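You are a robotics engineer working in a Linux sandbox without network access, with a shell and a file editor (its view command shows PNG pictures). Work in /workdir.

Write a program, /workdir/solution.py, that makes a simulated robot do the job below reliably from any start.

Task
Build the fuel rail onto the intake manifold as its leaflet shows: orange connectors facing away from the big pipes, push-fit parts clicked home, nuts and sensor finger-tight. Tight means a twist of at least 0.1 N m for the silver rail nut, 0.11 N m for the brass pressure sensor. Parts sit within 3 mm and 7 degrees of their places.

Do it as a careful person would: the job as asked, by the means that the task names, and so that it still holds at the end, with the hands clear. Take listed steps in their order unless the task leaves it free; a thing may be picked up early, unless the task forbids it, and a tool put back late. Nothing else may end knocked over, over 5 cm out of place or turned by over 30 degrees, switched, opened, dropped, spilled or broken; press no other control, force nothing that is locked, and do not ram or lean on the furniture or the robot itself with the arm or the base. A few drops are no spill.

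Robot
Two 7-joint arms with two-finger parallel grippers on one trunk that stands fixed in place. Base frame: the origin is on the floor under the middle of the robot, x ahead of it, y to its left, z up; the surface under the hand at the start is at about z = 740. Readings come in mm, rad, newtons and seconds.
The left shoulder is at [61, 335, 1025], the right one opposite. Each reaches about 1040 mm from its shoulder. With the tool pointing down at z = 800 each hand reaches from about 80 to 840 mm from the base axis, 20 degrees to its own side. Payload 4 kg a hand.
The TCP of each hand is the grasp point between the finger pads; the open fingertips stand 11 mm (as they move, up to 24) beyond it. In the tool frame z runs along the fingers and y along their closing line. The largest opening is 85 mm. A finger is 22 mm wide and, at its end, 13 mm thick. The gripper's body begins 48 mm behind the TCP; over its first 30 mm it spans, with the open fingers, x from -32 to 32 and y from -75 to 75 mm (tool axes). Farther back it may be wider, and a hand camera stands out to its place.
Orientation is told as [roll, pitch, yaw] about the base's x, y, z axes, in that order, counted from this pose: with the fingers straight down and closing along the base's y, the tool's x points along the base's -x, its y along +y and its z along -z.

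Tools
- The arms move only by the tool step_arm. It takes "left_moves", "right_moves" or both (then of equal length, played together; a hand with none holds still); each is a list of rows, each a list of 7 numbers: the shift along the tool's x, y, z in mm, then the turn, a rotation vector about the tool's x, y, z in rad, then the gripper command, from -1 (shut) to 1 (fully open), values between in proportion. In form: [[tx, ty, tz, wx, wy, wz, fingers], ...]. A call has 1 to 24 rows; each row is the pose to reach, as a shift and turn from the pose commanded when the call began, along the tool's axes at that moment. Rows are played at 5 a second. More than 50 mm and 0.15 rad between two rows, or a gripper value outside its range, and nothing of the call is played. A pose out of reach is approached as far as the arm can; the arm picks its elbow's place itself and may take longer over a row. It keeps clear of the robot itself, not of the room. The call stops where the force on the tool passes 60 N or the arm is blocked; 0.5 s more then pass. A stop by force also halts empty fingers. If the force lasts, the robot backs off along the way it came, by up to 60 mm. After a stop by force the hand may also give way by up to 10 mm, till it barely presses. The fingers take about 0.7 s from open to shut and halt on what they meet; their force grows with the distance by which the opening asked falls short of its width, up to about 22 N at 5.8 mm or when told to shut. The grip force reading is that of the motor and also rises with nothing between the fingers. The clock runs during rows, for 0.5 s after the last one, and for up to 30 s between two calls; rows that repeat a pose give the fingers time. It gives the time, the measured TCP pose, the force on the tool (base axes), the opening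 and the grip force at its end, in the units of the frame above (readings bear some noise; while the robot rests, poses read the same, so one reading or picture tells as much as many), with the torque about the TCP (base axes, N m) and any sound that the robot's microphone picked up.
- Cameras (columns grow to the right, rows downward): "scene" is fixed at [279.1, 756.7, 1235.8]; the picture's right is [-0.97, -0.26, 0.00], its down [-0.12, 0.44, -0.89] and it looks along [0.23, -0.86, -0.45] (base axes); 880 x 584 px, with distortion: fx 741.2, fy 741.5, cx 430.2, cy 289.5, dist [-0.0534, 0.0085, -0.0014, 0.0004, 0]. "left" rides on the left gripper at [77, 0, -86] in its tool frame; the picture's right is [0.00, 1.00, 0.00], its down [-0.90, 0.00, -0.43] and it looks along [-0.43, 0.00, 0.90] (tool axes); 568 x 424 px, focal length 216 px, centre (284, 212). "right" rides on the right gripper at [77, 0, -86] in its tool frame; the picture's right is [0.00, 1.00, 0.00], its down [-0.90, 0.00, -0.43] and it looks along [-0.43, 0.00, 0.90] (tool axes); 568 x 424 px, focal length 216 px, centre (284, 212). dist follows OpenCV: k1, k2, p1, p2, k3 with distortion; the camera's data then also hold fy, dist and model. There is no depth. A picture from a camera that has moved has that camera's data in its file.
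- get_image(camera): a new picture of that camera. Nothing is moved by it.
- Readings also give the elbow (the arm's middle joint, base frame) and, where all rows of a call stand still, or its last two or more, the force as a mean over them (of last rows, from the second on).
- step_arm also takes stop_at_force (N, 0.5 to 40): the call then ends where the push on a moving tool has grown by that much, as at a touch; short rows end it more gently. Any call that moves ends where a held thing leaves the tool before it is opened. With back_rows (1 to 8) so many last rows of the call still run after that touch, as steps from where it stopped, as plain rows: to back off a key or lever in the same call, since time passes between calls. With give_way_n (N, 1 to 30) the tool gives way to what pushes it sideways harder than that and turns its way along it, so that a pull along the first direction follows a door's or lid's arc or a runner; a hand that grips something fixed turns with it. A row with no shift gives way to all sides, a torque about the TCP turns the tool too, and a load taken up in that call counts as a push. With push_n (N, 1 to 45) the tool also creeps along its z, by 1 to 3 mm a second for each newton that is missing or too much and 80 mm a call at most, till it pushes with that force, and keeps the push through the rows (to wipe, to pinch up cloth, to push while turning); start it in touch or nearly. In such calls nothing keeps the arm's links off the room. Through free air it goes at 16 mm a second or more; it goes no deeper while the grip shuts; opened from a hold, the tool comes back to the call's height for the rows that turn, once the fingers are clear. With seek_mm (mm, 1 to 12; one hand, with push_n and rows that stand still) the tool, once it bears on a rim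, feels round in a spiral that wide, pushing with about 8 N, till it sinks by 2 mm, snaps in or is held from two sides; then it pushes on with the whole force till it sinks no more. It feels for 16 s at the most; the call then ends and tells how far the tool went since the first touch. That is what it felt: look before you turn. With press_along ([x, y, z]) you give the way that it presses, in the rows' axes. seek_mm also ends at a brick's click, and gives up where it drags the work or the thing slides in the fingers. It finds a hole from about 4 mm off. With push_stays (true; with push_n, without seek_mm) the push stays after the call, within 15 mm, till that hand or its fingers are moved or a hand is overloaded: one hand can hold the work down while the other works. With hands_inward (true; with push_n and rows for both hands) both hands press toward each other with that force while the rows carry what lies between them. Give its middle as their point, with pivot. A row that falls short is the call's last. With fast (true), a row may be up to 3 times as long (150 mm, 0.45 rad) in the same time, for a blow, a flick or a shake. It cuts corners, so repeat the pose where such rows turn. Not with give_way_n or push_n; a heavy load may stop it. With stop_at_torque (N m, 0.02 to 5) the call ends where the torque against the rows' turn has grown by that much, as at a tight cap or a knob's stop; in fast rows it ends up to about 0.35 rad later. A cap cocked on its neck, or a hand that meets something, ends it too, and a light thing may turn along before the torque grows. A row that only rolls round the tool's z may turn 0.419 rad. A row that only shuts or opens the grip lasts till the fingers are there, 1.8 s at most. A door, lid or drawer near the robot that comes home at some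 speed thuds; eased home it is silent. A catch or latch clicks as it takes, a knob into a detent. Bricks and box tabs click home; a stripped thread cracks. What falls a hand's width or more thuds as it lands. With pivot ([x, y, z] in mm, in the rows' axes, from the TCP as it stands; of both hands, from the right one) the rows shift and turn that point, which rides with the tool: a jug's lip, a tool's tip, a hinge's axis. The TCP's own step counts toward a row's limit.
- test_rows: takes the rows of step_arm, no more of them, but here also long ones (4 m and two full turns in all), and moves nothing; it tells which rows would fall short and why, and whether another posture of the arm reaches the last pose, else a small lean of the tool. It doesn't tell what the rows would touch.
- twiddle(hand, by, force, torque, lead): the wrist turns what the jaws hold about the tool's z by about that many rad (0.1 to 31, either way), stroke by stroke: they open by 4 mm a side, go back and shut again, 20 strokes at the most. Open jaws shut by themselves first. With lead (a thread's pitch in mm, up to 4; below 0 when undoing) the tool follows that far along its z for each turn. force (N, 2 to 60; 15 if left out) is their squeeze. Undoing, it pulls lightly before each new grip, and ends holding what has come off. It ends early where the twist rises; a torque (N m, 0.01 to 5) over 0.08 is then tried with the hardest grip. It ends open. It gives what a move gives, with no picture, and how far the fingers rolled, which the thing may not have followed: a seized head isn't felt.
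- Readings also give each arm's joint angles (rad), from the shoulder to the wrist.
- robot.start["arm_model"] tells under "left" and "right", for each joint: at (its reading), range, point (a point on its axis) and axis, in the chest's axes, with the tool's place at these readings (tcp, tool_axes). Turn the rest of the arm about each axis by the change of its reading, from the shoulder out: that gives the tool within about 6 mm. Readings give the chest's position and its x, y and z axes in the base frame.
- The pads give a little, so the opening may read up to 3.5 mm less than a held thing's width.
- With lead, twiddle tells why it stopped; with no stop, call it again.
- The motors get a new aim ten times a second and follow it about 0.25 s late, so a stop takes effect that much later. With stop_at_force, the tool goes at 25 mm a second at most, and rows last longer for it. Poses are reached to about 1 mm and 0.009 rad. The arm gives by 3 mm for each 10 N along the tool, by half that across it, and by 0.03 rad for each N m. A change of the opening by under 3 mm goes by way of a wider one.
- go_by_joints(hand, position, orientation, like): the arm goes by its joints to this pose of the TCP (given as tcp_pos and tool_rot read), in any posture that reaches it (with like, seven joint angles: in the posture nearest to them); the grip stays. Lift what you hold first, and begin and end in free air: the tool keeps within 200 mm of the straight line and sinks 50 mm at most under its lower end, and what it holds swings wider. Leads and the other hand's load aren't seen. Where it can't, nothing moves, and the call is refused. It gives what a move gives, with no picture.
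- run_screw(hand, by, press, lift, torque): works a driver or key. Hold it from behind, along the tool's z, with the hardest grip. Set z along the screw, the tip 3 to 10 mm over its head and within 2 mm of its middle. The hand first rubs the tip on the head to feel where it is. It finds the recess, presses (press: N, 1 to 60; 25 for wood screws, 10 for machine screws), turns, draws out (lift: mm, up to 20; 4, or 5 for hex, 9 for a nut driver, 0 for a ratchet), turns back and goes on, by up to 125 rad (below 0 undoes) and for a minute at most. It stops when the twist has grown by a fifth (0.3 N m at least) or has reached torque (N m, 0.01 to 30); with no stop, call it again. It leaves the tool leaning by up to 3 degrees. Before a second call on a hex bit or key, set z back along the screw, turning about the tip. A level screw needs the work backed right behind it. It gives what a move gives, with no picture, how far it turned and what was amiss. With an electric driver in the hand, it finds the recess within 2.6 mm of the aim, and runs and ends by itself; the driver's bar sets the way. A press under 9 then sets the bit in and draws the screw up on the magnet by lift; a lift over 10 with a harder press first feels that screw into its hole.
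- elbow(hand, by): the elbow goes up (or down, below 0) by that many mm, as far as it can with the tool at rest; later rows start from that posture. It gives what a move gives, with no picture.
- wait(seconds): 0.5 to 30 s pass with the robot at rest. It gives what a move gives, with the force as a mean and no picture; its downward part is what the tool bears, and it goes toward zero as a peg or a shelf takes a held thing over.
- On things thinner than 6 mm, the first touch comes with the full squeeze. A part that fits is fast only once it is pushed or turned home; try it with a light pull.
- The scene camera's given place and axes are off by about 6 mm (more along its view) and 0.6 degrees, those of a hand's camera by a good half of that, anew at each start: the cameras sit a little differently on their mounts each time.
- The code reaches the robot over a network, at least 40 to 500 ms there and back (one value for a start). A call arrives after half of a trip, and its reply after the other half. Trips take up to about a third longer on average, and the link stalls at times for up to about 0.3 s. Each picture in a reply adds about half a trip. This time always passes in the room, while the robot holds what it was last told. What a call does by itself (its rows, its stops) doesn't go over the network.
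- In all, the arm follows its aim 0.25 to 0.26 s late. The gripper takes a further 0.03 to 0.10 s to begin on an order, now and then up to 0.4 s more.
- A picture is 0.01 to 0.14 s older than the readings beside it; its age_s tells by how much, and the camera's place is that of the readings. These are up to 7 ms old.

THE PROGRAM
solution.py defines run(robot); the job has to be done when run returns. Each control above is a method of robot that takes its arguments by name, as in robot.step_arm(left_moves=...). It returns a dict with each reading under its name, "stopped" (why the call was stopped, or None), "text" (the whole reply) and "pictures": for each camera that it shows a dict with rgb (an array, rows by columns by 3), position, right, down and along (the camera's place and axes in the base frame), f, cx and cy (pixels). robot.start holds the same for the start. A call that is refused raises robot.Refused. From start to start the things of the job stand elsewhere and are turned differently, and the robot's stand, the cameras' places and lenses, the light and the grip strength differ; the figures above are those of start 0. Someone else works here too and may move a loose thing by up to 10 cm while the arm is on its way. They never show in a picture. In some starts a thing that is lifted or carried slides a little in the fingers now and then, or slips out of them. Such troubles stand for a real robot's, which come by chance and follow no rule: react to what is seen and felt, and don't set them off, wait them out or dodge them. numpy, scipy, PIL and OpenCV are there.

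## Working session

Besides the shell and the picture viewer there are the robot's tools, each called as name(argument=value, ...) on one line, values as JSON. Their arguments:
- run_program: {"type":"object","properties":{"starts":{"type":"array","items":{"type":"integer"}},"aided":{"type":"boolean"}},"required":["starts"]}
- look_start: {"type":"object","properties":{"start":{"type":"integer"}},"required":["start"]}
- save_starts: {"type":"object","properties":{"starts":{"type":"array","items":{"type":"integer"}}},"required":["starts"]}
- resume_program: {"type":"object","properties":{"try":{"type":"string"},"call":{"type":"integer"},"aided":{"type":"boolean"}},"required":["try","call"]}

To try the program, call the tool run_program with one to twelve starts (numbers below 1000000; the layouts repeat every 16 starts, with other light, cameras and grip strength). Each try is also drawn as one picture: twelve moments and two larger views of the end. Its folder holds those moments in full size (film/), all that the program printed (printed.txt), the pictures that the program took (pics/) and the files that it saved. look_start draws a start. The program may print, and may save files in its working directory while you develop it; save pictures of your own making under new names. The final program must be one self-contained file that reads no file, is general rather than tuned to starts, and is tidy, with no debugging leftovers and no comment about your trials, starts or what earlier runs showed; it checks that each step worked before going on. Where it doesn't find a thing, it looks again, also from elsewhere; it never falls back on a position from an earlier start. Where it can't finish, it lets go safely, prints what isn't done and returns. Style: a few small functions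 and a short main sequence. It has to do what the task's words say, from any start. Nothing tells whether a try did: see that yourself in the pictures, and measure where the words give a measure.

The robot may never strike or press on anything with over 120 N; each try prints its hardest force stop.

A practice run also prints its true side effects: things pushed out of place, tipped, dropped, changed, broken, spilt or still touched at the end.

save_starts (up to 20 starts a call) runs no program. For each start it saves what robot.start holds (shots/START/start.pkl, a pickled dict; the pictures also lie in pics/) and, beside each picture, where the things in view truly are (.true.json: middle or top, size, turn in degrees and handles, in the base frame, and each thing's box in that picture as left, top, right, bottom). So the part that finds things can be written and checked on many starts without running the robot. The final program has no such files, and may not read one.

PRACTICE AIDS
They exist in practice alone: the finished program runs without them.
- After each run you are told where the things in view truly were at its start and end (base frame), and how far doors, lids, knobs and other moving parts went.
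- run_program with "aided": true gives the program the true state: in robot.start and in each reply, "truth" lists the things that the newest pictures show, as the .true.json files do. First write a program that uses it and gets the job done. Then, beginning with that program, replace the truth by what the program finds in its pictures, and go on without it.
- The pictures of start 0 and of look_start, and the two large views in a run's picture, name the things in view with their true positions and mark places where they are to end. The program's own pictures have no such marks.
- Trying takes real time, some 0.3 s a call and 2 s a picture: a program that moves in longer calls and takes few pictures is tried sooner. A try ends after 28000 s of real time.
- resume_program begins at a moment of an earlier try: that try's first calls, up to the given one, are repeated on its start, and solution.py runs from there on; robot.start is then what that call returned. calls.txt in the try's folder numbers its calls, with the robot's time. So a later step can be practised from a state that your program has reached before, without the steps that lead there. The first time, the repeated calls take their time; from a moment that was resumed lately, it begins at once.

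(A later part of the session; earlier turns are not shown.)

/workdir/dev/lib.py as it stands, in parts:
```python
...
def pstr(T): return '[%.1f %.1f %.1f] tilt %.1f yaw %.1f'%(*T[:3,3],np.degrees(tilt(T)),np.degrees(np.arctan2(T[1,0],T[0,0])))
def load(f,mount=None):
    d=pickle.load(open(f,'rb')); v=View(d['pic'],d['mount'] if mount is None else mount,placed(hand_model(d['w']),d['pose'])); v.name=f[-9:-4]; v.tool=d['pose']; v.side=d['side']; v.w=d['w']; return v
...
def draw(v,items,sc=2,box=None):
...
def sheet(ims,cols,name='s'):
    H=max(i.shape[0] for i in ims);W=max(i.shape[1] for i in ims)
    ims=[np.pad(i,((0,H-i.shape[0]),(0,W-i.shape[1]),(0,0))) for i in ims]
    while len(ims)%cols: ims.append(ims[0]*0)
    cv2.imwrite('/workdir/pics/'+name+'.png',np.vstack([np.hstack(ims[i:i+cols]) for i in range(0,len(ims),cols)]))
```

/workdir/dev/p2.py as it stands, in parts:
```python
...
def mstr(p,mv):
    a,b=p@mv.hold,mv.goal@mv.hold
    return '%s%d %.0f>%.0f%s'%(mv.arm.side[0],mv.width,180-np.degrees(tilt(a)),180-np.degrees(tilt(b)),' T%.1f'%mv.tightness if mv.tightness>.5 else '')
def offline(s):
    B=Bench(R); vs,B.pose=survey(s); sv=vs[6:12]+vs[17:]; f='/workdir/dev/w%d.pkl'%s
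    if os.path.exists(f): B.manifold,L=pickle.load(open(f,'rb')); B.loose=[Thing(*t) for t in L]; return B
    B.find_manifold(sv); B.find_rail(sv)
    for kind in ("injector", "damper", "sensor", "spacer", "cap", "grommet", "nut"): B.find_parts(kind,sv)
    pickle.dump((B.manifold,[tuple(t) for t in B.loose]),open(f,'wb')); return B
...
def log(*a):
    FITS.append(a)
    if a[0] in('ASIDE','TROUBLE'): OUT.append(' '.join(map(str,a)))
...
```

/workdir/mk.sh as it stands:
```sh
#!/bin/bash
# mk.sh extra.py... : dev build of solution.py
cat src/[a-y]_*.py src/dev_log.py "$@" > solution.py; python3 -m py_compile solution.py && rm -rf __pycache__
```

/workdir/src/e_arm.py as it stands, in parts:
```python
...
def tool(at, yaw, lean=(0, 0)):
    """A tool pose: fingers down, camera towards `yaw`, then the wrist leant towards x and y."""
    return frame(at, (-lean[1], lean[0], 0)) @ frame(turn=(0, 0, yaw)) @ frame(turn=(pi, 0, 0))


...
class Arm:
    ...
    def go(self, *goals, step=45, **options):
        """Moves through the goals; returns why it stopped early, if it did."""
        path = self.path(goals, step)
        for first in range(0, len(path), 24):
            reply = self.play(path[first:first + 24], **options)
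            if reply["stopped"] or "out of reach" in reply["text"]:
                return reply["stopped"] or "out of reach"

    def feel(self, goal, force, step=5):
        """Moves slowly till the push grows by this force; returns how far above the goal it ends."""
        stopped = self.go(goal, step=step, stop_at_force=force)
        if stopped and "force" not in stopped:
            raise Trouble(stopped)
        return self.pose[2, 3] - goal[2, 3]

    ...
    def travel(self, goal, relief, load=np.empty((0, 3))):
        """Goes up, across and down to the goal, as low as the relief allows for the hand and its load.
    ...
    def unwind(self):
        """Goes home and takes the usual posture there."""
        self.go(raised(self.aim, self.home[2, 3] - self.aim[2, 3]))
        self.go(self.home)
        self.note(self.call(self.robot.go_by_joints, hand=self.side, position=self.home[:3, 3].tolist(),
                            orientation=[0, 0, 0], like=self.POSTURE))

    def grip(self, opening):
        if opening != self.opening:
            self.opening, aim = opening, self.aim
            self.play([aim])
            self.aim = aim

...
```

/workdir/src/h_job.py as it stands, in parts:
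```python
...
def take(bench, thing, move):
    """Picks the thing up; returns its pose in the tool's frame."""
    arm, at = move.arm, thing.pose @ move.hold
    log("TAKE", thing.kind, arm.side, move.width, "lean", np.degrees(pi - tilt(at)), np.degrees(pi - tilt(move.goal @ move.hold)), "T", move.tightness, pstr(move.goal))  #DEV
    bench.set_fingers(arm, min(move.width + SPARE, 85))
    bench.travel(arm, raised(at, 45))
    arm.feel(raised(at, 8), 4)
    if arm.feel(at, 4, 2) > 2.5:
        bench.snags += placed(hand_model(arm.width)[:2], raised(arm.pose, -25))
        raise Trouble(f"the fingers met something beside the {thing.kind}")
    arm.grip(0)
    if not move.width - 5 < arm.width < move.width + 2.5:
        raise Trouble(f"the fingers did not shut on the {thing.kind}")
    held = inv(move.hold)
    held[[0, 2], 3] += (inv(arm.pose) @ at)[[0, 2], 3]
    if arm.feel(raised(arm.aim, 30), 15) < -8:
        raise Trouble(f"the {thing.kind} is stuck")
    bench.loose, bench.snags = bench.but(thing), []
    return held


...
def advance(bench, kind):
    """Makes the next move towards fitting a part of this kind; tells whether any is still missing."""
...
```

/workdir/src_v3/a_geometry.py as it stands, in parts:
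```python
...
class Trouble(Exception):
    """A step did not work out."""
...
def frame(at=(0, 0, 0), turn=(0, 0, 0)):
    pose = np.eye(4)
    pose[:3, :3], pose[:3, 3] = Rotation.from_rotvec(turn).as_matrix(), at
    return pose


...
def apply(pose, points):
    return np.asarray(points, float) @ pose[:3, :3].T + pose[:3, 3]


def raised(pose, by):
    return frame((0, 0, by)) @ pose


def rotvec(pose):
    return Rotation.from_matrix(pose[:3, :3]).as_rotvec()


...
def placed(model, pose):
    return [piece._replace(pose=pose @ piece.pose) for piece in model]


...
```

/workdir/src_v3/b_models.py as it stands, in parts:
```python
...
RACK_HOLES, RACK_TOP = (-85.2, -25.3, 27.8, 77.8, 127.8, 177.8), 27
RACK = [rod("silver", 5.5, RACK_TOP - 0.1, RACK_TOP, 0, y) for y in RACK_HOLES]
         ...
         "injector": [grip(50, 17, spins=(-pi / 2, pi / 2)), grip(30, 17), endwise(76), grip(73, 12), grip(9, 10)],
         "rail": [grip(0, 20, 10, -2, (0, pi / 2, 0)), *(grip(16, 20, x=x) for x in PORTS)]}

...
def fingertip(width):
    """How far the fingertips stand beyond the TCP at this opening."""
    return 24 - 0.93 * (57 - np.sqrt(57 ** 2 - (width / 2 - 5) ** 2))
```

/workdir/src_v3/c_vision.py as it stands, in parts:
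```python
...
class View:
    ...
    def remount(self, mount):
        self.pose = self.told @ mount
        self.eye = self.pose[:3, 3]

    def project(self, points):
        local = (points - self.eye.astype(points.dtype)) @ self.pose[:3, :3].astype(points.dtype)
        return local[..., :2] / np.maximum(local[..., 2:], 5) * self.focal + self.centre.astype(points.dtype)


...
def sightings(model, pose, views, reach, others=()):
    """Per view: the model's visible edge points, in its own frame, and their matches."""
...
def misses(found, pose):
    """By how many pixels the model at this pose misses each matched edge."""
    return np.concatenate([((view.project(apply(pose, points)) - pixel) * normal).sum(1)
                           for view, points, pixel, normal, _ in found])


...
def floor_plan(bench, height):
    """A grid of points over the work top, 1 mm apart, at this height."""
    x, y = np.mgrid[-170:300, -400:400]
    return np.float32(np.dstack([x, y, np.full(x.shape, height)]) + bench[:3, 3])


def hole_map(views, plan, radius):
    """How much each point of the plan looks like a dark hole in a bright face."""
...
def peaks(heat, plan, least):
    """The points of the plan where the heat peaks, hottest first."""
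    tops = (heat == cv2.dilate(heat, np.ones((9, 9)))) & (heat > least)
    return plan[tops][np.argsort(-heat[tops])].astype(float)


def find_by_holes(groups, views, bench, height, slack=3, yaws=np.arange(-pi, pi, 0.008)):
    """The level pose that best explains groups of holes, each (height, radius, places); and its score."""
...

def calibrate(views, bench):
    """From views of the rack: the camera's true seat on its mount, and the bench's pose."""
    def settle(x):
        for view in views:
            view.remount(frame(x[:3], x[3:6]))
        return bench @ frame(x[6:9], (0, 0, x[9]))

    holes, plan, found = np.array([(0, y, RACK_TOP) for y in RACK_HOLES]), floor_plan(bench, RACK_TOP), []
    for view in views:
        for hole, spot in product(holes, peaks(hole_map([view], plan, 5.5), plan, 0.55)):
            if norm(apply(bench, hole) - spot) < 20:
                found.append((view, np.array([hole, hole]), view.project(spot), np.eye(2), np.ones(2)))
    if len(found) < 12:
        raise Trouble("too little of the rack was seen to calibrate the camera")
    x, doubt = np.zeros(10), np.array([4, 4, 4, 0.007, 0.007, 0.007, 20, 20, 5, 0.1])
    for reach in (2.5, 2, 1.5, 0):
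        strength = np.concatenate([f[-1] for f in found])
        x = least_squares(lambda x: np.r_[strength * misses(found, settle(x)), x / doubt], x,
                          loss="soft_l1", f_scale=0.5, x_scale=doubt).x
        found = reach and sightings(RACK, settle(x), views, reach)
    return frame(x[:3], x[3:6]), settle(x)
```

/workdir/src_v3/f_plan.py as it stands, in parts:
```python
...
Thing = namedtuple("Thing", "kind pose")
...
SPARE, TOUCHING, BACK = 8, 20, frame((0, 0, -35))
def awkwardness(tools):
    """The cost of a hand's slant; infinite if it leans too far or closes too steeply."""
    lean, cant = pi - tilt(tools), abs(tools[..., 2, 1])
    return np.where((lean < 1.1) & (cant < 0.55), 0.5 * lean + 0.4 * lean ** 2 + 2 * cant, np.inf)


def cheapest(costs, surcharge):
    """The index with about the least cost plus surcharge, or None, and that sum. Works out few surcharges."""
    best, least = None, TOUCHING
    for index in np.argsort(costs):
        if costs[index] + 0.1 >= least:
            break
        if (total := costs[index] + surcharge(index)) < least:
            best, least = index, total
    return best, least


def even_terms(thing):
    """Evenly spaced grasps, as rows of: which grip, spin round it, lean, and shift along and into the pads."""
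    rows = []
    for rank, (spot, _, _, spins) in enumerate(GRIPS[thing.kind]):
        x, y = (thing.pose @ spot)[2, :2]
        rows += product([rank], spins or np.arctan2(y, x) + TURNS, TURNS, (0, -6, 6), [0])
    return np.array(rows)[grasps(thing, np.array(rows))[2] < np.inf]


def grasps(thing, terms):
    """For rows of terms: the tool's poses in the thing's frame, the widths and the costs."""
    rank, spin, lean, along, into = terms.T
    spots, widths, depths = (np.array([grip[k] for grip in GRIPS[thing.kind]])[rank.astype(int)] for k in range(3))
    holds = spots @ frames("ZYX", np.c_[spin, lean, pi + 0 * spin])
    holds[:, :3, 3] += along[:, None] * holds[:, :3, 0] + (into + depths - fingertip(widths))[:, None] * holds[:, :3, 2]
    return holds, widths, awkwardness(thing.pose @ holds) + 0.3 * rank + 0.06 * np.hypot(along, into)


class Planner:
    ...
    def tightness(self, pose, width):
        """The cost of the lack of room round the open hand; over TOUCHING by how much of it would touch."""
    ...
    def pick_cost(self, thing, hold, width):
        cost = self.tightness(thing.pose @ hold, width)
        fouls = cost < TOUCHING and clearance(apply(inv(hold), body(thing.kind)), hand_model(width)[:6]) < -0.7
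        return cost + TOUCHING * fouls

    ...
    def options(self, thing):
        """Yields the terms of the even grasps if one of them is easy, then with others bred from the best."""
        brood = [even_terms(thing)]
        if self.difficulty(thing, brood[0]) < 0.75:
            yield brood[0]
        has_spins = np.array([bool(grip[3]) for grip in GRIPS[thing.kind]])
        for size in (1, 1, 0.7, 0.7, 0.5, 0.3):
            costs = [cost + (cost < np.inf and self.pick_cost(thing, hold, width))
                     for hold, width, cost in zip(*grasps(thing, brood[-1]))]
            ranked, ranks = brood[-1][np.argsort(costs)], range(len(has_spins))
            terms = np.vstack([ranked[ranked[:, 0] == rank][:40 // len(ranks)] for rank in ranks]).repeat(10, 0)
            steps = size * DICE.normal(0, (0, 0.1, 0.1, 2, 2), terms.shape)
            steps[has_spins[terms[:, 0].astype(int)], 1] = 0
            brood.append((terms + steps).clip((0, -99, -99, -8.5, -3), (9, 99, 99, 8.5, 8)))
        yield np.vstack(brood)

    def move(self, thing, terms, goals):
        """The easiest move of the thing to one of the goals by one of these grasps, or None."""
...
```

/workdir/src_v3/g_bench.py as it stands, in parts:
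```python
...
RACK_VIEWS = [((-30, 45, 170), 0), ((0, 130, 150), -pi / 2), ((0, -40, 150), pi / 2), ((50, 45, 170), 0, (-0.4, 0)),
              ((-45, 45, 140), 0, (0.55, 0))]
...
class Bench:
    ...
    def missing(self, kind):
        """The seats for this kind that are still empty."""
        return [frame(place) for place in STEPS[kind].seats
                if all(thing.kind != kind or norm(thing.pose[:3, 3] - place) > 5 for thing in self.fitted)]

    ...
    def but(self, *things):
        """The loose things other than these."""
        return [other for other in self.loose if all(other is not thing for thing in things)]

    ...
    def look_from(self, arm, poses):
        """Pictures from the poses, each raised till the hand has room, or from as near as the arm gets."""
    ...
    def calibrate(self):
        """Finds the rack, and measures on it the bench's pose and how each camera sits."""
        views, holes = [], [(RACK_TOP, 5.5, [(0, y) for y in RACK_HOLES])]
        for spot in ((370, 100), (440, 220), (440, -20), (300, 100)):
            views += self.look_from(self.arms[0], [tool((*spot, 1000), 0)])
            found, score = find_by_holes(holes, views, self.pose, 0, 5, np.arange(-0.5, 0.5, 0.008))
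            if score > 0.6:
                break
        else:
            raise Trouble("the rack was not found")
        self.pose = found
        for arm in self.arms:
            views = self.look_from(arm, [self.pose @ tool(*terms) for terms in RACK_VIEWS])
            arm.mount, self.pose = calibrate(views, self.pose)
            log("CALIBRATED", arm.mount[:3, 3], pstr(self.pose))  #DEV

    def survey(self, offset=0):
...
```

View /workdir/pics/s.png

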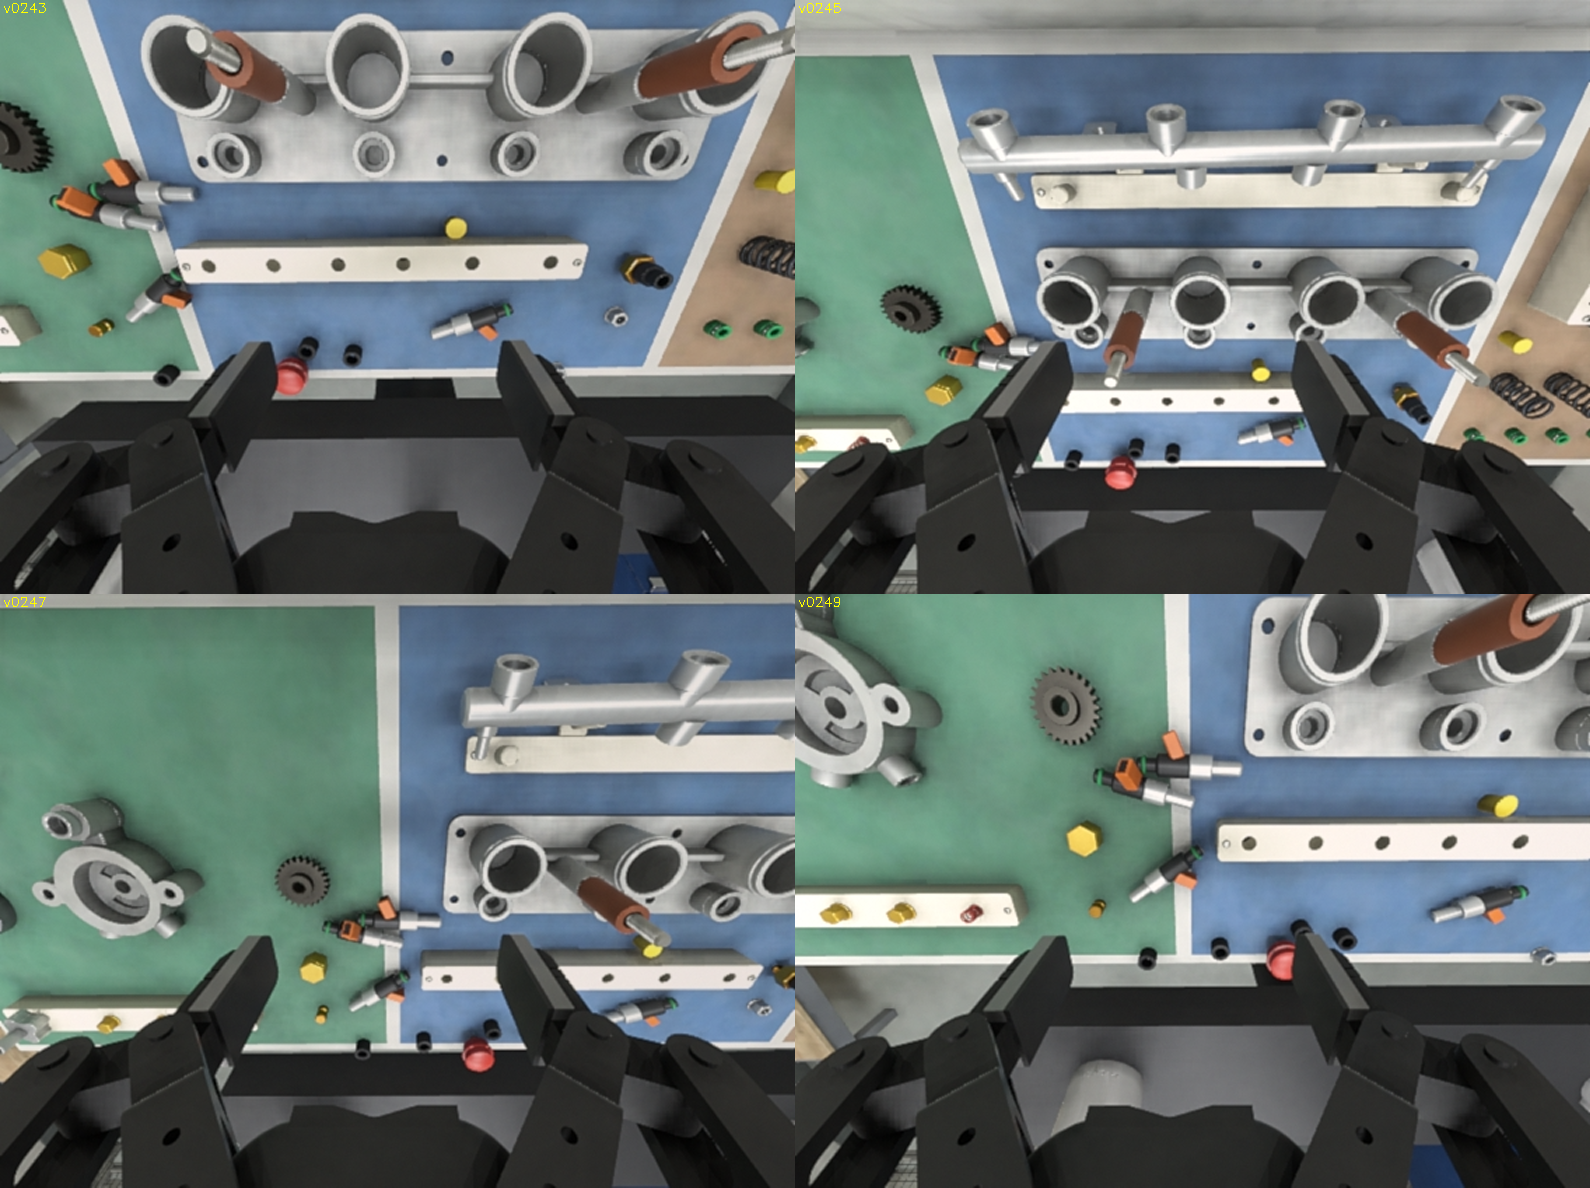

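```bash
cd /workdir && for s in 0 5 3; do echo == $s; sed -n '/TAKE rail/,$p' runs/020_start$s/log.txt | grep "TRIAL\|inhand\|manifold" | sed -E 's/, /,/g' | cut -c1-150 | awk '/inhand/{a=$0;next}/manifold/{b=$0;next}{print $0, a, b; a="";b=""}' | sed 's/TRIAL//; s/studs//; s/  */ /g'; done
```

```text
== 0
 0 [0,0,0] h 15.952 [[0.11,-0.57,15.74],[0.11,0.32,16.07]] inhand [0.02,-0.02,0.44] [1.67,0.23,0.13] 0.506 manifold [0.38,-0.27,-0.07] 1.863 0.777
 0 [0,0,0] h 6.952 [[0.11,-0.55,6.74],[0.11,0.35,7.07]] 
 1 [0,0,0] h 15.914 [[0.34,0.03,15.88],[0.33,-0.73,16.11]] inhand [-0.08,0.31,-0.14] [0.72,-0.12,-0.04] 0.514 manifold [-0.14,-0.28,-0.01] -0.757 0.732
 1 [0,0,0] h 7.614 [[-0.06,-0.29,7.58],[-0.06,0.67,7.81]] 
 2 [0,0,0] h 16.485 [[-0.2,0.21,16.45],[-0.2,0.8,16.55]] inhand [-0.04,-0.19,-0.31] [-0.12,-0.14,-0.2] 0.54 manifold [-0.17,0.15,0.03] -0.727 0.787
 2 [0,0,0] h 7.585 [[-0.11,0.04,7.55],[-0.11,0.63,7.65]] 
 3 [0,0,0] h 16.35 [[-0.26,-0.09,16.42],[-0.26,0.05,15.89]] inhand [0.06,0.11,0.23] [-0.26,-0.05,-0.11] 0.516 manifold [0.29,-0.12,0.01] 3.188 0.689
 3 [0,0,0] h 6.95 [[0.11,0.16,7.5],[0.1,0.31,6.6]] 
 4 [1.2,0,0] h 16.376 [[1.31,-0.4,16.14],[1.31,-0.76,16.55]] inhand [0.06,0.32,-0.0] [0.04,0.07,-0.13] 0.523 manifold [-0.04,-0.25,-0.01] -0.102 0.753
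 4 [1.2,0,0] h 6.876 [[1.2,-0.56,6.83],[1.2,-0.53,6.86]] 
 5 [-1.2,0,0] h 16.739 [[-0.52,0.64,17.1],[-0.52,0.71,16.6]] inhand [-0.13,-0.17,0.19] [-0.21,-0.04,-0.0] 0.524 manifold [-0.1,0.16,0.04] 0.812 0.74
 5 [-1.2,0,0] h 14.439 [[-0.69,0.05,14.76],[-0.69,0.5,14.26]] 
 6 [0,1.2,0] h 16.146 [[-0.31,0.66,15.52],[-0.32,0.93,16.74]] inhand [0.17,-0.25,-0.41] [0.09,-0.23,0.25] 0.546 manifold [0.14,0.23,-0.0] -2.614 0.72
 6 [0,1.2,0] h 8.246 [[-0.62,1.06,8.4],[-0.62,1.14,7.89]] 
 7 [0,-1.2,0] h 15.973 [[0.06,-0.6,15.78],[0.06,-0.93,16.03]] inhand [-0.19,0.17,0.18] [0.03,-0.1,-0.04] 0.558 manifold [-0.29,-0.28,-0.01] 1.747 0.733
 7 [0,-1.2,0] h 11.773 [[0.55,-0.69,11.58],[0.55,-1.02,11.83]] 
 8 [0,0,0.012] h 19.06 [[-0.26,-0.49,19.2],[-0.26,-0.22,19.2]] inhand [0.1,-0.3,0.01] [-0.17,-0.01,0.0] 0.529 manifold [-0.08,0.01,0.0] -2.183 0.678
 9 [0,0,-0.012] h 15.808 [[0.81,0.39,16.18],[0.8,-0.8,15.09]] inhand [-0.03,0.24,0.06] [0.52,-0.1,0.25] 0.536 manifold [-0.1,-0.09,0.01] 0.15 0.7
 9 [0,0,-0.012] h 7.308 [[0.33,1.06,6.9],[0.33,-0.13,7.55]] 
 10 [0,2,0] h 21.966 [[0.69,1.85,21.99],[0.69,2.24,22.05]] inhand [-0.03,-0.27,0.23] [-0.03,-0.05,-0.28] 0.556 manifold [0.28,0.11,0.01] 1.634 0.711
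 11 [2,0,0] h 15.301 [[1.68,0.09,15.28],[1.68,0.05,15.27]] inhand [0.06,0.01,-0.55] [0.15,-0.13,-0.08] 0.552 manifold [-0.26,0.31,0.01] -3.398 0.736
 11 [2,0,0] h 7.701 [[1.64,0.19,7.8],[1.64,0.15,7.41]] 
== 5
 0 [0,0,0] h 15.55 [[-0.53,0.46,15.86],[-0.53,-0.14,15.21]] inhand [-0.21,0.04,-0.47] [0.93,-0.74,0.09] 0.547 manifold [-0.05,-0.16,0.09] -0.001 0.755
 0 [0,0,0] h 6.45 [[-0.25,0.45,6.95],[-0.25,-0.15,5.91]] 
 1 [0,0,0] h 16.232 [[-0.24,-0.18,16.23],[-0.24,0.19,16.26]] inhand [-0.35,-0.09,-0.25] [0.38,-0.09,0.07] 0.569 manifold [0.05,-0.05,0.06] 0.768 0.719
 1 [0,0,0] h 7.232 [[-0.4,-0.18,7.23],[-0.4,0.57,7.26]] 
 2 [0,0,0] h 15.677 [[0.61,-0.2,15.45],[0.61,-0.74,15.81]] inhand [0.25,-0.29,0.48] [0.53,-0.03,-0.03] 0.592 manifold [-0.14,0.07,0.07] 0.076 0.765
 2 [0,0,0] h 6.577 [[0.15,0.49,6.28],[0.15,0.91,6.64]] 
 3 [0,0,0] h 15.824 [[-0.51,-0.25,15.87],[-0.51,-0.03,15.85]] inhand [0.07,0.15,-0.3] [-0.53,0.0,-0.06] 0.523 manifold [0.32,-0.17,0.06] 0.057 0.72
 3 [0,0,0] h 6.824 [[-0.75,-0.15,6.68],[-0.75,0.46,7.05]] 
 4 [1.2,0,0] h 15.208 [[0.58,-0.3,14.82],[0.58,-0.82,15.45]] inhand [-0.01,0.05,-0.21] [0.09,-0.1,0.01] 0.619 manifold [-0.21,0.11,0.03] -0.263 0.789
 4 [1.2,0,0] h 6.108 [[0.78,0.01,5.81],[0.78,0.06,6.25]] 
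 5 [-1.2,0,0] h 15.645 [[-1.09,0.75,15.74],[-1.09,0.6,15.65]] inhand [-0.05,-0.21,-0.1] [0.24,-0.16,-0.02] 0.587 manifold [0.25,0.07,0.06] -0.584 0.679
 5 [-1.2,0,0] h 6.845 [[-1.28,0.44,6.94],[-1.28,0.29,6.85]] 
 6 [0,1.2,0] h 21.622 [[-0.19,0.9,21.66],[-0.19,1.03,21.62]] inhand [0.07,0.17,0.28] [0.24,-0.04,-0.02] 0.54 manifold [-0.06,-0.02,0.05] 1.876 0.754
 7 [0,-1.2,0] h 15.506 [[0.86,-0.39,15.34],[0.86,-0.61,15.52]] inhand [0.05,0.1,0.01] [-0.17,0.12,0.01] 0.537 manifold [-0.27,-0.13,0.01] -0.418 0.762
 7 [0,-1.2,0] h 9.806 [[0.55,-0.42,9.48],[0.55,-0.45,9.85]] 
 8 [0,0,0.012] h 17.03 [[0.06,-1.57,17.64],[0.05,0.48,16.69]] inhand [-0.26,0.14,0.07] [0.03,-0.22,0.1] 0.557 manifold [0.06,-0.2,0.01] -0.508 0.745
 8 [0,0,0.012] h 8.93 [[-0.07,-1.77,9.1],[-0.08,0.28,9.11]] 
 9 [0,0,-0.012] h 20.934 [[-0.39,2.11,20.68],[-0.4,0.34,21.08]] inhand [0.44,0.7,-1.39] [2.14,-0.09,-0.31] 0.321 manifold [0.11,0.22,-0.0] -0.256 0.719
 10 [0,2,0] h 22.503 [[-0.26,1.93,22.81],[-0.26,1.64,22.26]] inhand [0.75,0.11,-1.03] [0.48,1.16,0.23] 0.276 manifold [0.03,0.01,0.03] -0.635 0.747
 11 [2,0,0] h 16.714 [[2.33,1.02,15.73],[2.32,0.8,17.69]] inhand [0.83,-0.32,-0.4] [-0.49,0.15,-0.12] 0.324 manifold [0.08,-0.05,-0.01] 0.639 0.749
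 11 [2,0,0] h 14.414 [[1.2,0.08,13.8],[1.19,-0.35,14.8]] 
== 3
 0 [0,0,0] h 14.477 [[0.18,-0.08,14.42],[0.18,-0.51,14.53]] inhand [0.19,-0.1,-0.55] [0.31,-0.92,0.4] 0.464 manifold [-0.54,0.03,0.09] -0.555 0.637
 0 [0,0,0] h 5.677 [[-0.04,-0.4,5.68],[-0.04,0.51,5.79]] 
 1 [0,0,0] h 16.163 [[0.14,0.17,16.36],[0.14,-0.14,15.88]] inhand [-0.11,-0.04,-0.72] [-0.04,-0.35,0.01] 0.469 manifold [0.1,0.3,0.13] 0.74 0.58
 1 [0,0,0] h 7.663 [[-0.07,0.49,7.86],[-0.07,0.18,7.38]] 
 2 [0,0,0] h 15.412 [[0.02,-0.45,15.27],[0.02,0.44,15.39]] inhand [-0.04,-0.11,0.2] [0.08,-0.12,0.02] 0.441 manifold [0.07,-0.03,0.08] 0.989 0.611
 2 [0,0,0] h 7.012 [[0.12,-0.5,6.93],[0.12,0.38,7.05]] 
 3 [0,0,0] h 15.125 [[0.16,0.09,15.1],[0.16,-0.34,15.42]] inhand [-0.23,0.11,0.1] [-0.28,-0.06,0.04] 0.464 manifold [0.0,-0.1,0.08] -0.634 0.61
 3 [0,0,0] h 6.625 [[0.01,-0.16,6.29],[0.01,0.4,6.8]] 
 4 [1.2,0,0] h 22.772 [[1.27,0.12,22.49],[1.27,-0.08,23.09]] inhand [-0.03,0.13,-0.22] [-0.11,-0.27,-0.23] 0.444 manifold [-0.16,-0.08,0.04] -1.114 0.591
 5 [-1.2,0,0] h 16.09 [[-1.37,0.48,16.19],[-1.37,0.62,16.16]] inhand [0.02,-0.11,0.2] [-0.81,-0.59,0.16] 0.488 manifold [0.02,0.1,-0.01] -1.812 0.635
 5 [-1.2,0,0] h 6.99 [[-1.2,-0.59,7.3],[-1.2,-0.45,6.89]] 
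 6 [0,1.2,0] h 16.513 [[0.69,0.81,16.18],[0.69,0.33,16.58]] inhand [0.16,-0.2,0.22] [-0.04,-0.0,0.05] 0.453 manifold [-0.19,-0.19,0.04] 0.653 0.69
 6 [0,1.2,0] h 9.613 [[0.16,0.84,9.5],[0.16,0.35,9.51]] 
 7 [0,-1.2,0] h 15.711 [[-0.31,-0.52,15.8],[-0.31,-0.75,15.74]] inhand [-0.06,0.03,0.05] [0.17,-0.12,-0.08] 0.508 manifold [0.25,0.12,0.03] 0.439 0.65
 7 [0,-1.2,0] h 7.311 [[-1.01,-0.98,7.43],[-1.01,-1.22,7.37]] 
 8 [0,0,0.012] h 16.378 [[-0.21,0.53,16.11],[-0.21,1.0,17.18]] inhand [0.03,-0.32,-0.16] [-0.08,0.07,-0.03] 0.483 manifold [-0.03,-0.13,0.08] 1.245 0.627
 8 [0,0,0.012] h 16.978 [[0.29,0.51,16.76],[0.28,1.43,17.25]] 
 9 [0,0,-0.012] h 16.084 [[-0.24,0.49,16.2],[-0.24,-0.89,15.74]] inhand [-0.01,0.32,0.38] [-1.75,-2.73,0.11] 0.475 manifold [-0.36,0.26,0.05] 0.162 0.715
 9 [0,0,-0.012] h 7.884 [[0.15,-0.39,7.99],[0.15,-1.76,7.54]] 
 10 [0,2,0] h 22.792 [[0.75,1.2,22.35],[0.75,1.97,23.2]] inhand [-0.07,0.21,-0.54] [-0.06,-0.26,-0.15] 0.503 manifold [0.18,0.16,0.06] 0.362 0.711
 11 [2,0,0] h 22.622 [[2.06,0.11,22.28],[2.06,-0.27,23.2]] inhand [-0.13,-0.33,0.35] [0.03,-0.81,0.11] 0.515 manifold [-0.12,-0.3,0.04] -0.081 0.604
```

```bash
cd /workdir && cat > dev/c3.py <<'E'
exec(open('/workdir/dev/lib.py').read())
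vs=[load('runs/020_start1/v%04d.pkl'%n) for n in (26,28,31,33,35)]
bench=frame((385.4,149.7,740))
holes, plan = np.array([(0, y, RACK_TOP) for y in RACK_HOLES]), floor_plan(bench, RACK_TOP)
for view in vs:
    print(view.name,[np.round((spot-apply(bench,hole))[:2],1).tolist()+[k] for (k,hole),spot in product(enumerate(holes), peaks(hole_map([view], plan, 5.5), plan, 0.55)) if norm(apply(bench, hole) - spot) < 20])
sheet([draw(v,[placed(RACK,bench)],1) for v in vs],3)
m,b=calibrate(vs,bench); print(m[:3,3],rotvec(m),pstr(b))
E
python3 dev/c3.py
```

```text
v0026 [[1.0, 8.2, 0], [1.0, 5.3, 1], [19.0, 3.3, 1], [1.0, 2.2, 2], [1.0, -0.8, 3], [-0.0, -2.8, 4], [-0.0, -4.8, 5]]
v0028 [[1.0, 2.2, 2], [1.0, -0.8, 3], [1.0, -2.8, 4], [1.0, -5.8, 5]]
v0031 [[-1.0, 4.2, 0], [-1.0, 1.3, 1], [16.0, 1.3, 1], [-2.0, -1.8, 2], [16.0, -11.8, 2], [-2.0, -3.8, 3], [16.0, -11.8, 3]]
v0033 [[7.0, 3.3, 1], [7.0, 1.2, 2], [6.0, -1.8, 3]]
v0035 [[-3.0, 9.2, 0], [15.0, 7.2, 0], [-3.0, 5.3, 1], [17.0, 5.3, 1], [15.0, -8.7, 1], [-3.0, 2.2, 2], [-4.0, -0.8, 3], [12.0, 12.2, 3], [-3.0, -2.8, 4], [15.0, 5.2, 4], [15.0, -5.8, 4], [-3.0, -5.8, 5], [16.0, -10.8, 5]]
[  0.47223989 -10.23732846  14.26425853] [-0.00690351  0.00570313  0.00119494] [385.6 149.3 711.7] tilt 0.0 yaw 0.2
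```

View /workdir/pics/s.png

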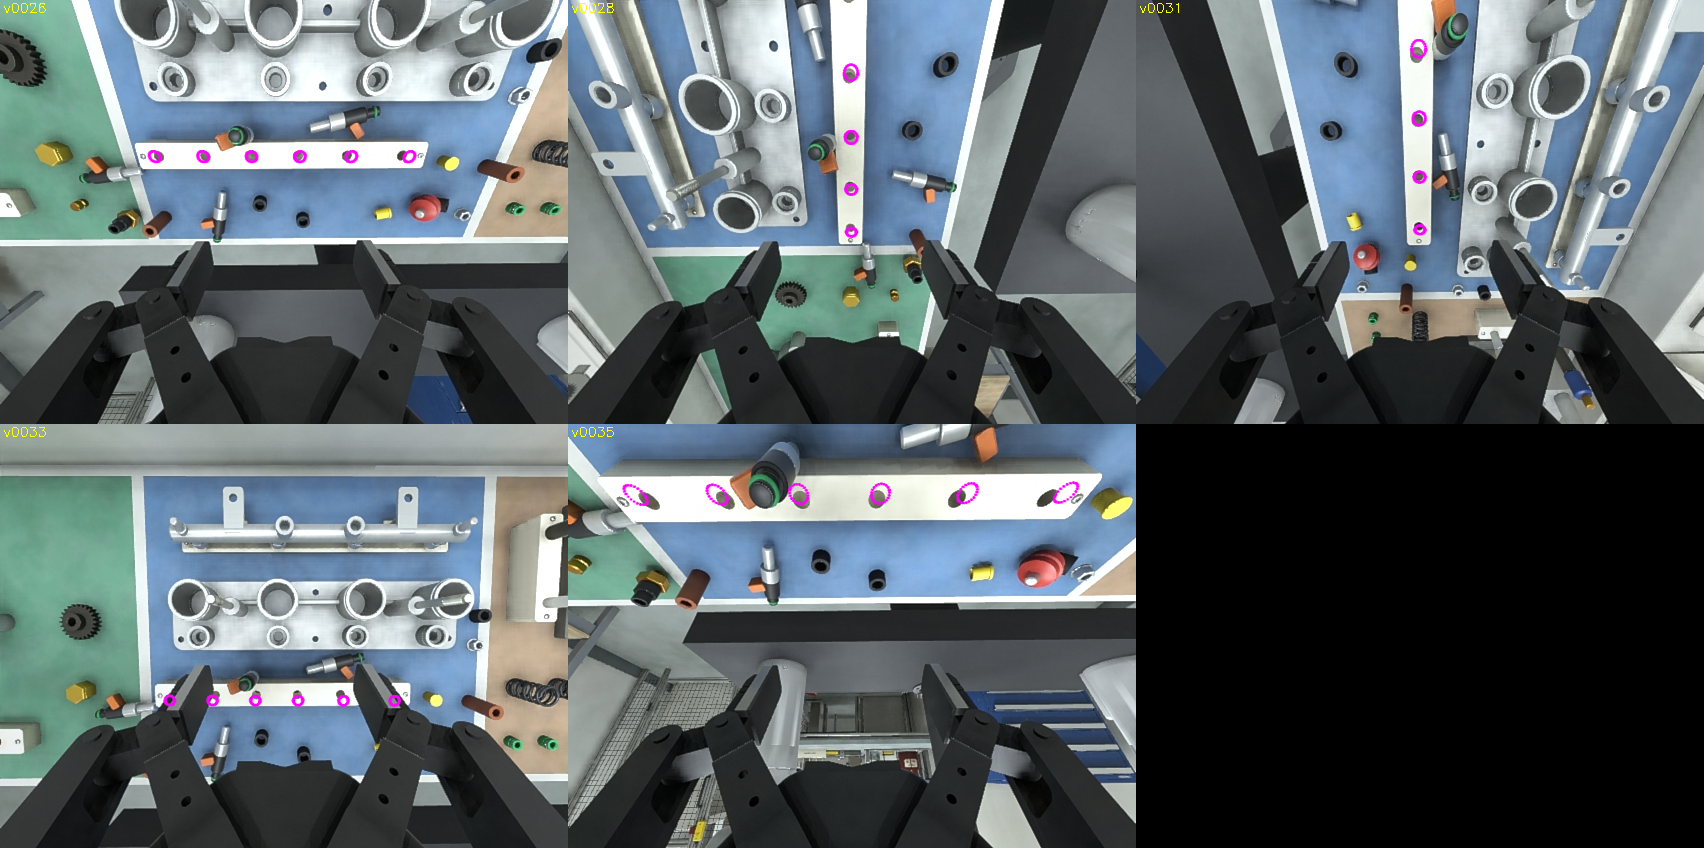

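```bash
cd /workdir && python3 - <<'E'
p='src/c_vision.py'; s=open(p).read()
a=s.index('def calibrate(views')
s=s[:a]+'''def calibrate(views, bench):
    """From views of the rack: the camera's true seat on its mount, the bench's pose, and the share of the
    holes' edges that agree."""
    def settle(x):
        for view in views:
            view.remount(frame(x[:3], x[3:6]))
        return bench @ frame(x[6:9], (0, 0, x[9]))

    plan, found = floor_plan(bench, RACK_TOP), []
    for view in views:
        spots = peaks(hole_map([view], plan, 5.5), plan, 0.55)
        for hole in np.array([(0, y, RACK_TOP) for y in RACK_HOLES]):
            gaps = norm(apply(bench, hole) - spots, axis=1)
            if gaps.min(initial=99) < 20:
                found.append((view, np.array([hole, hole]), view.project(spots[gaps.argmin()]), np.eye(2), np.ones(2)))
    x, doubt = np.zeros(10), np.array([4, 4, 4, 0.007, 0.007, 0.007, 20, 20, 3, 0.1])
    for scale, reach in ((5, 0), (1.5, 2.5), (0.7, 2), (0.7, 1.5), (0.7, 0)):
        if len(found) < 3:
            return np.eye(4), bench, 0
        strength = np.concatenate([f[-1] for f in found])
        x = least_squares(lambda x: np.r_[strength * scale * np.arctan(misses(found, settle(x)) / scale), x / doubt], x,
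                          x_scale=doubt).x
        found = sightings(RACK, settle(x), views, reach) if reach else found
    return frame(x[:3], x[3:6]), settle(x), strength @ (abs(misses(found, settle(x))) < 0.8) / len(strength)
'''
open(p,'w').write(s)
E
cat > dev/c4.py <<'E'
exec(open('/workdir/dev/lib.py').read())
for d in sorted(sum([glob.glob('runs/%s_start*'%r) for r in sys.argv[1:]],[])):
    fs=sorted(glob.glob(d+'/v*.pkl')); vs=[load(f,np.eye(4)) for f in fs[:17]]
    l=[v for v in vs if v.side=='left']; r=[v for v in vs if v.side=='right'][:5]
    b,sc=find_by_holes([(RACK_TOP, 5.5, [(0, y) for y in RACK_HOLES])],l[:1],frame((420,50,740)),0,5,np.arange(-0.5, 0.5, 0.008))
    out=d[5:]+' %.2f'%sc
    for v in (l[1:6],r):
        if len(v)<5: continue
        m,b,ag=calibrate(v,b); out+=' | %s %s %.2f'%(m[:3,3].round(1),b[:3,3].round(1),ag)
    print(out)
E
python3 dev/c4.py 009 018 > /tmp/o1 & python3 dev/c4.py 010 020 > /tmp/o2; wait; cat /tmp/o1 /tmp/o2
```

```text
009_start0 1.08 | [3.6 2.2 4.9] [ 4.347e+02 -1.000e-01  7.405e+02] 1.00 | [ 1.9 -4.1  1.2] [4.352e+02 2.000e-01 7.399e+02] 1.00
009_start1 1.08 | [-0.5  1.   1.3] [385.4 149.7 739.6] 1.00 | [ -0.1   2.1 -11. ] [385.3 149.4 739.6] 0.99
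009_start2 1.08 | [4.7 3.2 5.8] [ 3.849e+02 -1.000e-01  7.399e+02] 0.99 | [ 0.3 -0.5 -2.6] [ 3.852e+02 -4.000e-01  7.398e+02] 1.00
009_start3 1.05 | [ 0.4  1.6 -5.1] [484.6  99.7 739.1] 0.77 | [ 6.2  0.4 -3.5] [484.5  99.9 739.9] 1.00
009_start4 1.08 | [-0.9 -4.5  2.1] [484.6  99.8 739.6] 0.75 | [-1.2 -0.4 -3.9] [484.2 100.1 739.4] 0.99
009_start5 1.06 | [ 1.5 -0.9 -7.4] [434.8  49.9 739.8] 1.00 | [ 1.1 -1.   0.8] [435.3  49.6 739.9] 1.00
009_start6 1.08 | [ 1.5 -0.8  5.9] [434.8  49.7 739.6] 1.00 | [-2.5 -0.5  2.1] [435.2  49.8 739.1] 0.86
009_start7 1.08 | [-0.2  1.1  0.2] [484.7 -50.1 740.4] 1.00 | [-1.   3.2  4.7] [485.1 -50.3 739.8] 1.00
018_start0 1.08 | [3.5 1.7 5.3] [4.348e+02 1.000e-01 7.399e+02] 1.00 | [ 2.1 -4.   1.4] [4.350e+02 2.000e-01 7.397e+02] 1.00
018_start11 1.08 | [2.1 0.2 5.5] [435.1 100.  739.7] 0.99 | [2.  1.8 1.6] [435.1  99.7 739.7] 0.99
018_start12 1.08 | [ 0.1 -5.1  2.3] [335.3  99.9 740.4] 1.00 | [-1.   0.3 -0.5] [335.4  99.5 739.7] 1.00
018_start7 1.08 | [-0.1  0.2  0.5] [484.8 -50.1 739.8] 1.00 | [-1.   2.7  4.8] [485.  -50.2 739.5] 1.00
010_start10 1.06 | [-5.3 -2.2 -5.7] [ 4.854e+02 -2.000e-01  7.403e+02] 0.97 | [-1.6 -2.4 -4.5] [485.2   0.  739.9] 0.99
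010_start11 1.08 | [2.5 1.  4.9] [435.3 100.1 740.4] 0.99 | [1.9 1.9 1.2] [435.1  99.6 740.2] 0.99
010_start12 1.08 | [ 0.1 -5.3  2.5] [335.3 100.  739.9] 0.99 | [-1.2  0.5 -0.2] [335.5  99.5 739.5] 0.99
010_start13 1.06 | [-0.4  1.2 -6.6] [434.9 100.  740. ] 0.99 | [ 0.4 -1.1 -3.3] [434.9 100.3 739.7] 1.00
010_start14 1.01 | [ 1.4 -0.1 -9.3] [384.7 -50.1 739.8] 1.00 | [0.3 1.3 1.3] [385.1 -50.  739.6] 0.99
010_start15 1.04 | [ 3.7 -3.8 -1.1] [ 4.353e+02 -1.000e-01  7.396e+02] 0.84 | [ 3.6  0.7 -0.1] [ 4.350e+02 -4.000e-01  7.395e+02] 1.00
010_start8 1.04 | [0.2 0.8 0.2] [385.1  99.5 740. ] 0.97 | [-1.7 -4.9 -2.2] [385.   99.8 740.2] 1.00
010_start9 1.08 | [ 0.8 -1.8  0.4] [434.9  49.6 739.9] 1.00 | [-2.5 -3.1 -5.7] [435.3  49.3 740.4] 0.98
020_start0 1.08 | [3.2 1.4 5.2] [ 4.348e+02 -2.000e-01  7.399e+02] 1.00 | [ 2.1 -4.1  1.3] [4.350e+02 4.000e-01 7.397e+02] 1.00
020_start1 1.08 | [-0.2  1.1  1. ] [385.4 149.7 740. ] 0.99 | [ -0.2   2.6 -11. ] [385.3 149.3 739.8] 0.99
020_start15 1.06 | [ 3.5 -4.2 -0.8] [435.2  -0.  739.3] 0.82 | [3.7 1.1 0.2] [ 4.350e+02 -4.000e-01  7.394e+02] 1.00
020_start2 1.08 | [4.5 2.8 5.6] [ 3.848e+02 -1.000e-01  7.401e+02] 0.99 | [ 0.5 -1.  -2.5] [ 3.850e+02 -3.000e-01  7.395e+02] 1.00
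020_start3 1.06 | [ 0.5  2.  -5.3] [484.9  99.6 739.5] 0.78 | [ 5.9 -0.1 -3.3] [484.5 100.  739.5] 1.00
020_start5 1.06 | [ 1.5 -0.2 -7.8] [435.   49.8 740.4] 1.00 | [ 1.3 -0.3  0.7] [435.4  49.7 740.1] 1.00
```

```bash
cd /workdir && python3 - <<'E'
p='src/c_vision.py'; s=open(p).read()
s=s.replace("np.array([4, 4, 4, 0.007, 0.007, 0.007, 20, 20, 3, 0.1])","np.array([4, 4, 6, 0.007, 0.007, 0.007, 20, 20, 3, 0.1])")
open(p,'w').write(s)
p='src/g_bench.py'; s=open(p).read()
s=s.replace('''            views = self.look_from(arm, [self.pose @ tool(*terms) for terms in RACK_VIEWS])
            arm.mount, self.pose = calibrate(views, self.pose)
            log("CALIBRATED", arm.mount[:3, 3], pstr(self.pose))  #DEV
''','''            for shift in (0, 20, -20):
                views = self.look_from(arm, [self.pose @ frame((0, shift, 0)) @ tool(*terms) for terms in RACK_VIEWS])
                mount, pose, agreement = calibrate(views, self.pose)
                log("CALIBRATED", mount[:3, 3], pstr(pose), agreement)  #DEV
                if agreement > 0.6 and norm(mount[:3, 3]) < 20:
                    break
            else:
                raise Trouble(f"the {arm.side} camera could not be calibrated")
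            arm.mount, self.pose = mount, pose
''')
open(p,'w').write(s)
p='src/f_plan.py'; s=open(p).read()
s=s.replace('''def cheapest(''','''def before(pose, by=25):
    """From where the fingers slide in to a grasp: as nearly from above as the plane of the pads allows."""
    way = pose[2, :3] * (1, 0, 1)
    return pose @ frame(by * way / norm(way))


def cheapest(''')
s=s.replace('''        cost = self.tightness(thing.pose @ hold, width)
''','''        pose = thing.pose @ hold
        cost = self.tightness(pose, width)
        if cost < TOUCHING and abs(pose[2, 1]) > 0.05:
            cost = max(cost, self.tightness(before(pose), width))
''')
s=s.replace('''    holds[:, :3, 3] += along[:, None] * holds[:, :3, 0] + (into + depths - fingertip(widths))[:, None] * holds[:, :3, 2]
    return holds, widths, awkwardness(thing.pose @ holds) + 0.3 * rank + 0.06 * np.hypot(along, into)
''','''    holds[:, :3, 3] += along[:, None] * holds[:, :3, 0] + (deep * depths - fingertip(widths))[:, None] * holds[:, :3, 2]
    return holds, widths, awkwardness(thing.pose @ holds) + 0.3 * rank + np.hypot(0.06 * along, 0.3 * (deep - 1))
''').replace("rank, spin, lean, along, into = terms.T","rank, spin, lean, along, deep = terms.T")
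s=s.replace("TURNS, (0, -6, 6), [0])","TURNS, (0, -6, 6), [1])")
s=s.replace("which grip, spin round it, lean, and shift along and into the pads.","which grip, spin round it, lean, shift along the pads, share of depth.")
s=s.replace("(0, 0.1, 0.1, 2, 2), terms.shape","(0, 0.1, 0.1, 2, 0.4), terms.shape").replace("clip((0, -99, -99, -8.5, -3), (9, 99, 99, 8.5, 8))","clip((0, -99, -99, -8.5, 0.45), (9, 99, 99, 8.5, 2.6))")
open(p,'w').write(s)
p='src/b_models.py'; s=open(p).read()
s=s.replace('"rail": [grip(0, 20, 10, -2,','"rail": [grip(0, 20, 17, -2,')
open(p,'w').write(s)
p='src/h_job.py'; s=open(p).read()
s=s.replace('''    bench.travel(arm, raised(at, 45))
    arm.feel(raised(at, 8), 4)
''','''    bench.travel(arm, raised(before(at), 20))
    arm.go(before(at), before(at, 8), step=5, stop_at_force=4)
''')
open(p,'w').write(s)
p='src/e_arm.py'; s=open(p).read()
s=s.replace("orientation=[0, 0, 0]","orientation=[0, 0, pi]")
open(p,'w').write(s)
E
cat > dev/p8.py <<'E'
exec(open('/workdir/dev/p2.py').read().split('for s in map')[0])
for s in map(int,sys.argv[1:]):
    OUT=[]; B=offline(s); t0=time.time()
    for k in ('spacer','grommet','injector'):
        B.fitted+=[Thing(k,p) for p in B.missing(k)]; B.loose=[o for o in B.loose if o.kind!=k]
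    _t=take
    def take(bench,thing,move):
        bench.loose=bench.but(thing); at=thing.pose@move.hold
        OUT.append('rail %s T%.1f depth %.1f cant %.0f .'%(mstr(thing.pose,move),move.tightness,fingertip(20)-inv(move.hold)[2,3],np.degrees(np.arcsin(at[2,1]))))
    for n in range(4):
        if not advance(B,'rail'): break
    print(s,OUT,'%.0fs'%(time.time()-t0))
E
bash dev/par.sh p8.py
```

```text
0 ['rail l20 0>0 T0.0 depth 17.0 cant 0 .'] 1s
1 ['rail l20 0>0 T0.0 depth 17.0 cant 0 .'] 1s
2 ['rail r20 23>23 T0.2 depth 8.0 cant 21 .'] 5s
3 ['rail l20 15>15 T0.2 depth 7.8 cant -14 .'] 6s
4 ['rail l20 12>12 T0.2 depth 7.6 cant 12 .'] 7s
5 ['rail l20 0>0 T0.0 depth 17.0 cant 0 .'] 1s
6 ['rail l20 0>0 T0.0 depth 17.0 cant 0 .'] 1s
7 ['rail r20 0>0 T0.0 depth 17.0 cant -0 .'] 1s
8 ['rail l20 13>13 T0.2 depth 8.0 cant 13 .'] 7s
9 ['rail l20 0>0 T0.2 depth 17.0 cant 0 .'] 1s
10 ['rail l20 15>15 T0.0 depth 16.5 cant -0 .'] 1s
11 ['rail l20 13>13 T0.2 depth 8.0 cant -13 .'] 5s
12 ['rail l20 0>0 T0.0 depth 17.0 cant 0 .'] 1s
13 ['rail l20 0>1 T0.0 depth 17.0 cant 0 .'] 1s
14 ['rail r20 0>0 T0.0 depth 17.0 cant -0 .'] 1s
Traceback (most recent call last):
  File "/workdir/dev/p8.py", line 11, in <module>
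    if not advance(B,'rail'): break
           ~~~~~~~^^^^^^^^^^
  File "/workdir/src/h_job.py", line 258, in advance
    raise Trouble(f"there is no way to move the {kind}")
Trouble: there is no way to move the rail
```

```bash
cd /workdir && sed -i 's/"rail": \[grip(0, 20, 17, -2,/"rail": [grip(0, 20, 10, -2,/' src/b_models.py && sed -i 's/(0, -99, -99, -8.5, 0.45)/(0, -99, -99, -8.5, 0.5)/' src/f_plan.py && python3 dev/p8.py 2 3 4 > /tmp/o1 & python3 dev/p8.py 15 8 11 > /tmp/o2; wait; cat /tmp/o1 /tmp/o2
```

```text
2 ['rail l20 30>30 T0.0 depth 10.0 cant -30 .'] 1s
3 ['rail l20 15>16 T0.4 depth 10.0 cant -15 .'] 1s
4 ['rail l20 9>9 T0.2 depth 5.1 cant 9 .'] 6s
15 ['rail r20 20>20 T0.0 depth -11.3 cant -0 .~', 'rail r20 15>14 T0.2 depth 5.1 cant 15 .'] 10s
8 ['rail l20 15>15 T0.2 depth 10.0 cant 15 .'] 1s
11 ['rail l20 15>16 T0.2 depth 10.0 cant -15 .'] 1s
```

```bash
cd /workdir && python3 - <<'E'
p='src/f_plan.py'; s=open(p).read()
s=s.replace("(deep * depths - fingertip(widths))","(into + depths - fingertip(widths))").replace("np.hypot(0.06 * along, 0.3 * (deep - 1))","0.06 * np.hypot(along, into)").replace("along, deep = terms.T","along, into = terms.T").replace("(0, -6, 6), [1])","(0, -6, 6), [0])")
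s=s.replace("which grip, spin round it, lean, shift along the pads, share of depth.","which grip, spin round it, lean, and shift along and into the pads.")
s=s.replace("(0, 0.1, 0.1, 2, 0.4), terms.shape","(0, 0.1, 0.1, 2, 2), terms.shape").replace("clip((0, -99, -99, -8.5, 0.5), (9, 99, 99, 8.5, 2.6))","clip((0, -99, -99, -8.5, -3), (9, 99, 99, 8.5, 8))")
open(p,'w').write(s)
E
diff src/f_plan.py src_v3/f_plan.py; python3 dev/p8.py 2 15 15 > /tmp/o1 & python3 dev/p8.py 4 15 15  > /tmp/o2; wait; cat /tmp/o1 /tmp/o2; ./mk.sh
```

```text
16,21d15
< def before(pose, by=25):
<     """From where the fingers slide in to a grasp: as nearly from above as the plane of the pads allows."""
<     way = pose[2, :3] * (1, 0, 1)
<     return pose @ frame(by * way / norm(way))
< 
< 
70,73c64
<         pose = thing.pose @ hold
<         cost = self.tightness(pose, width)
<         if cost < TOUCHING and abs(pose[2, 1]) > 0.05:
<             cost = max(cost, self.tightness(before(pose), width))
---
>         cost = self.tightness(thing.pose @ hold, width)
2 ['rail l20 30>30 T0.0 depth 10.0 cant -30 .'] 1s
15 ['rail r20 20>20 T0.0 depth -12.9 cant -0 .~', 'rail r20 17>17 T0.2 depth 8.5 cant 17 .'] 13s
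15 ['rail r20 20>20 T0.0 depth -11.8 cant -0 .~', 'rail r20 16>15 T0.2 depth 7.1 cant 16 .'] 10s
4 ['rail l20 11>11 T0.2 depth 7.0 cant 11 .'] 9s
15 ['rail r20 22>22 T0.2 depth -10.5 cant -0 .~', 'rail r20 15>15 T0.2 depth 7.0 cant 15 .'] 11s
15 ['rail r20 21>21 T0.0 depth -12.4 cant -0 .~', 'rail r20 17>17 T0.2 depth 9.3 cant 17 .'] 9s
```

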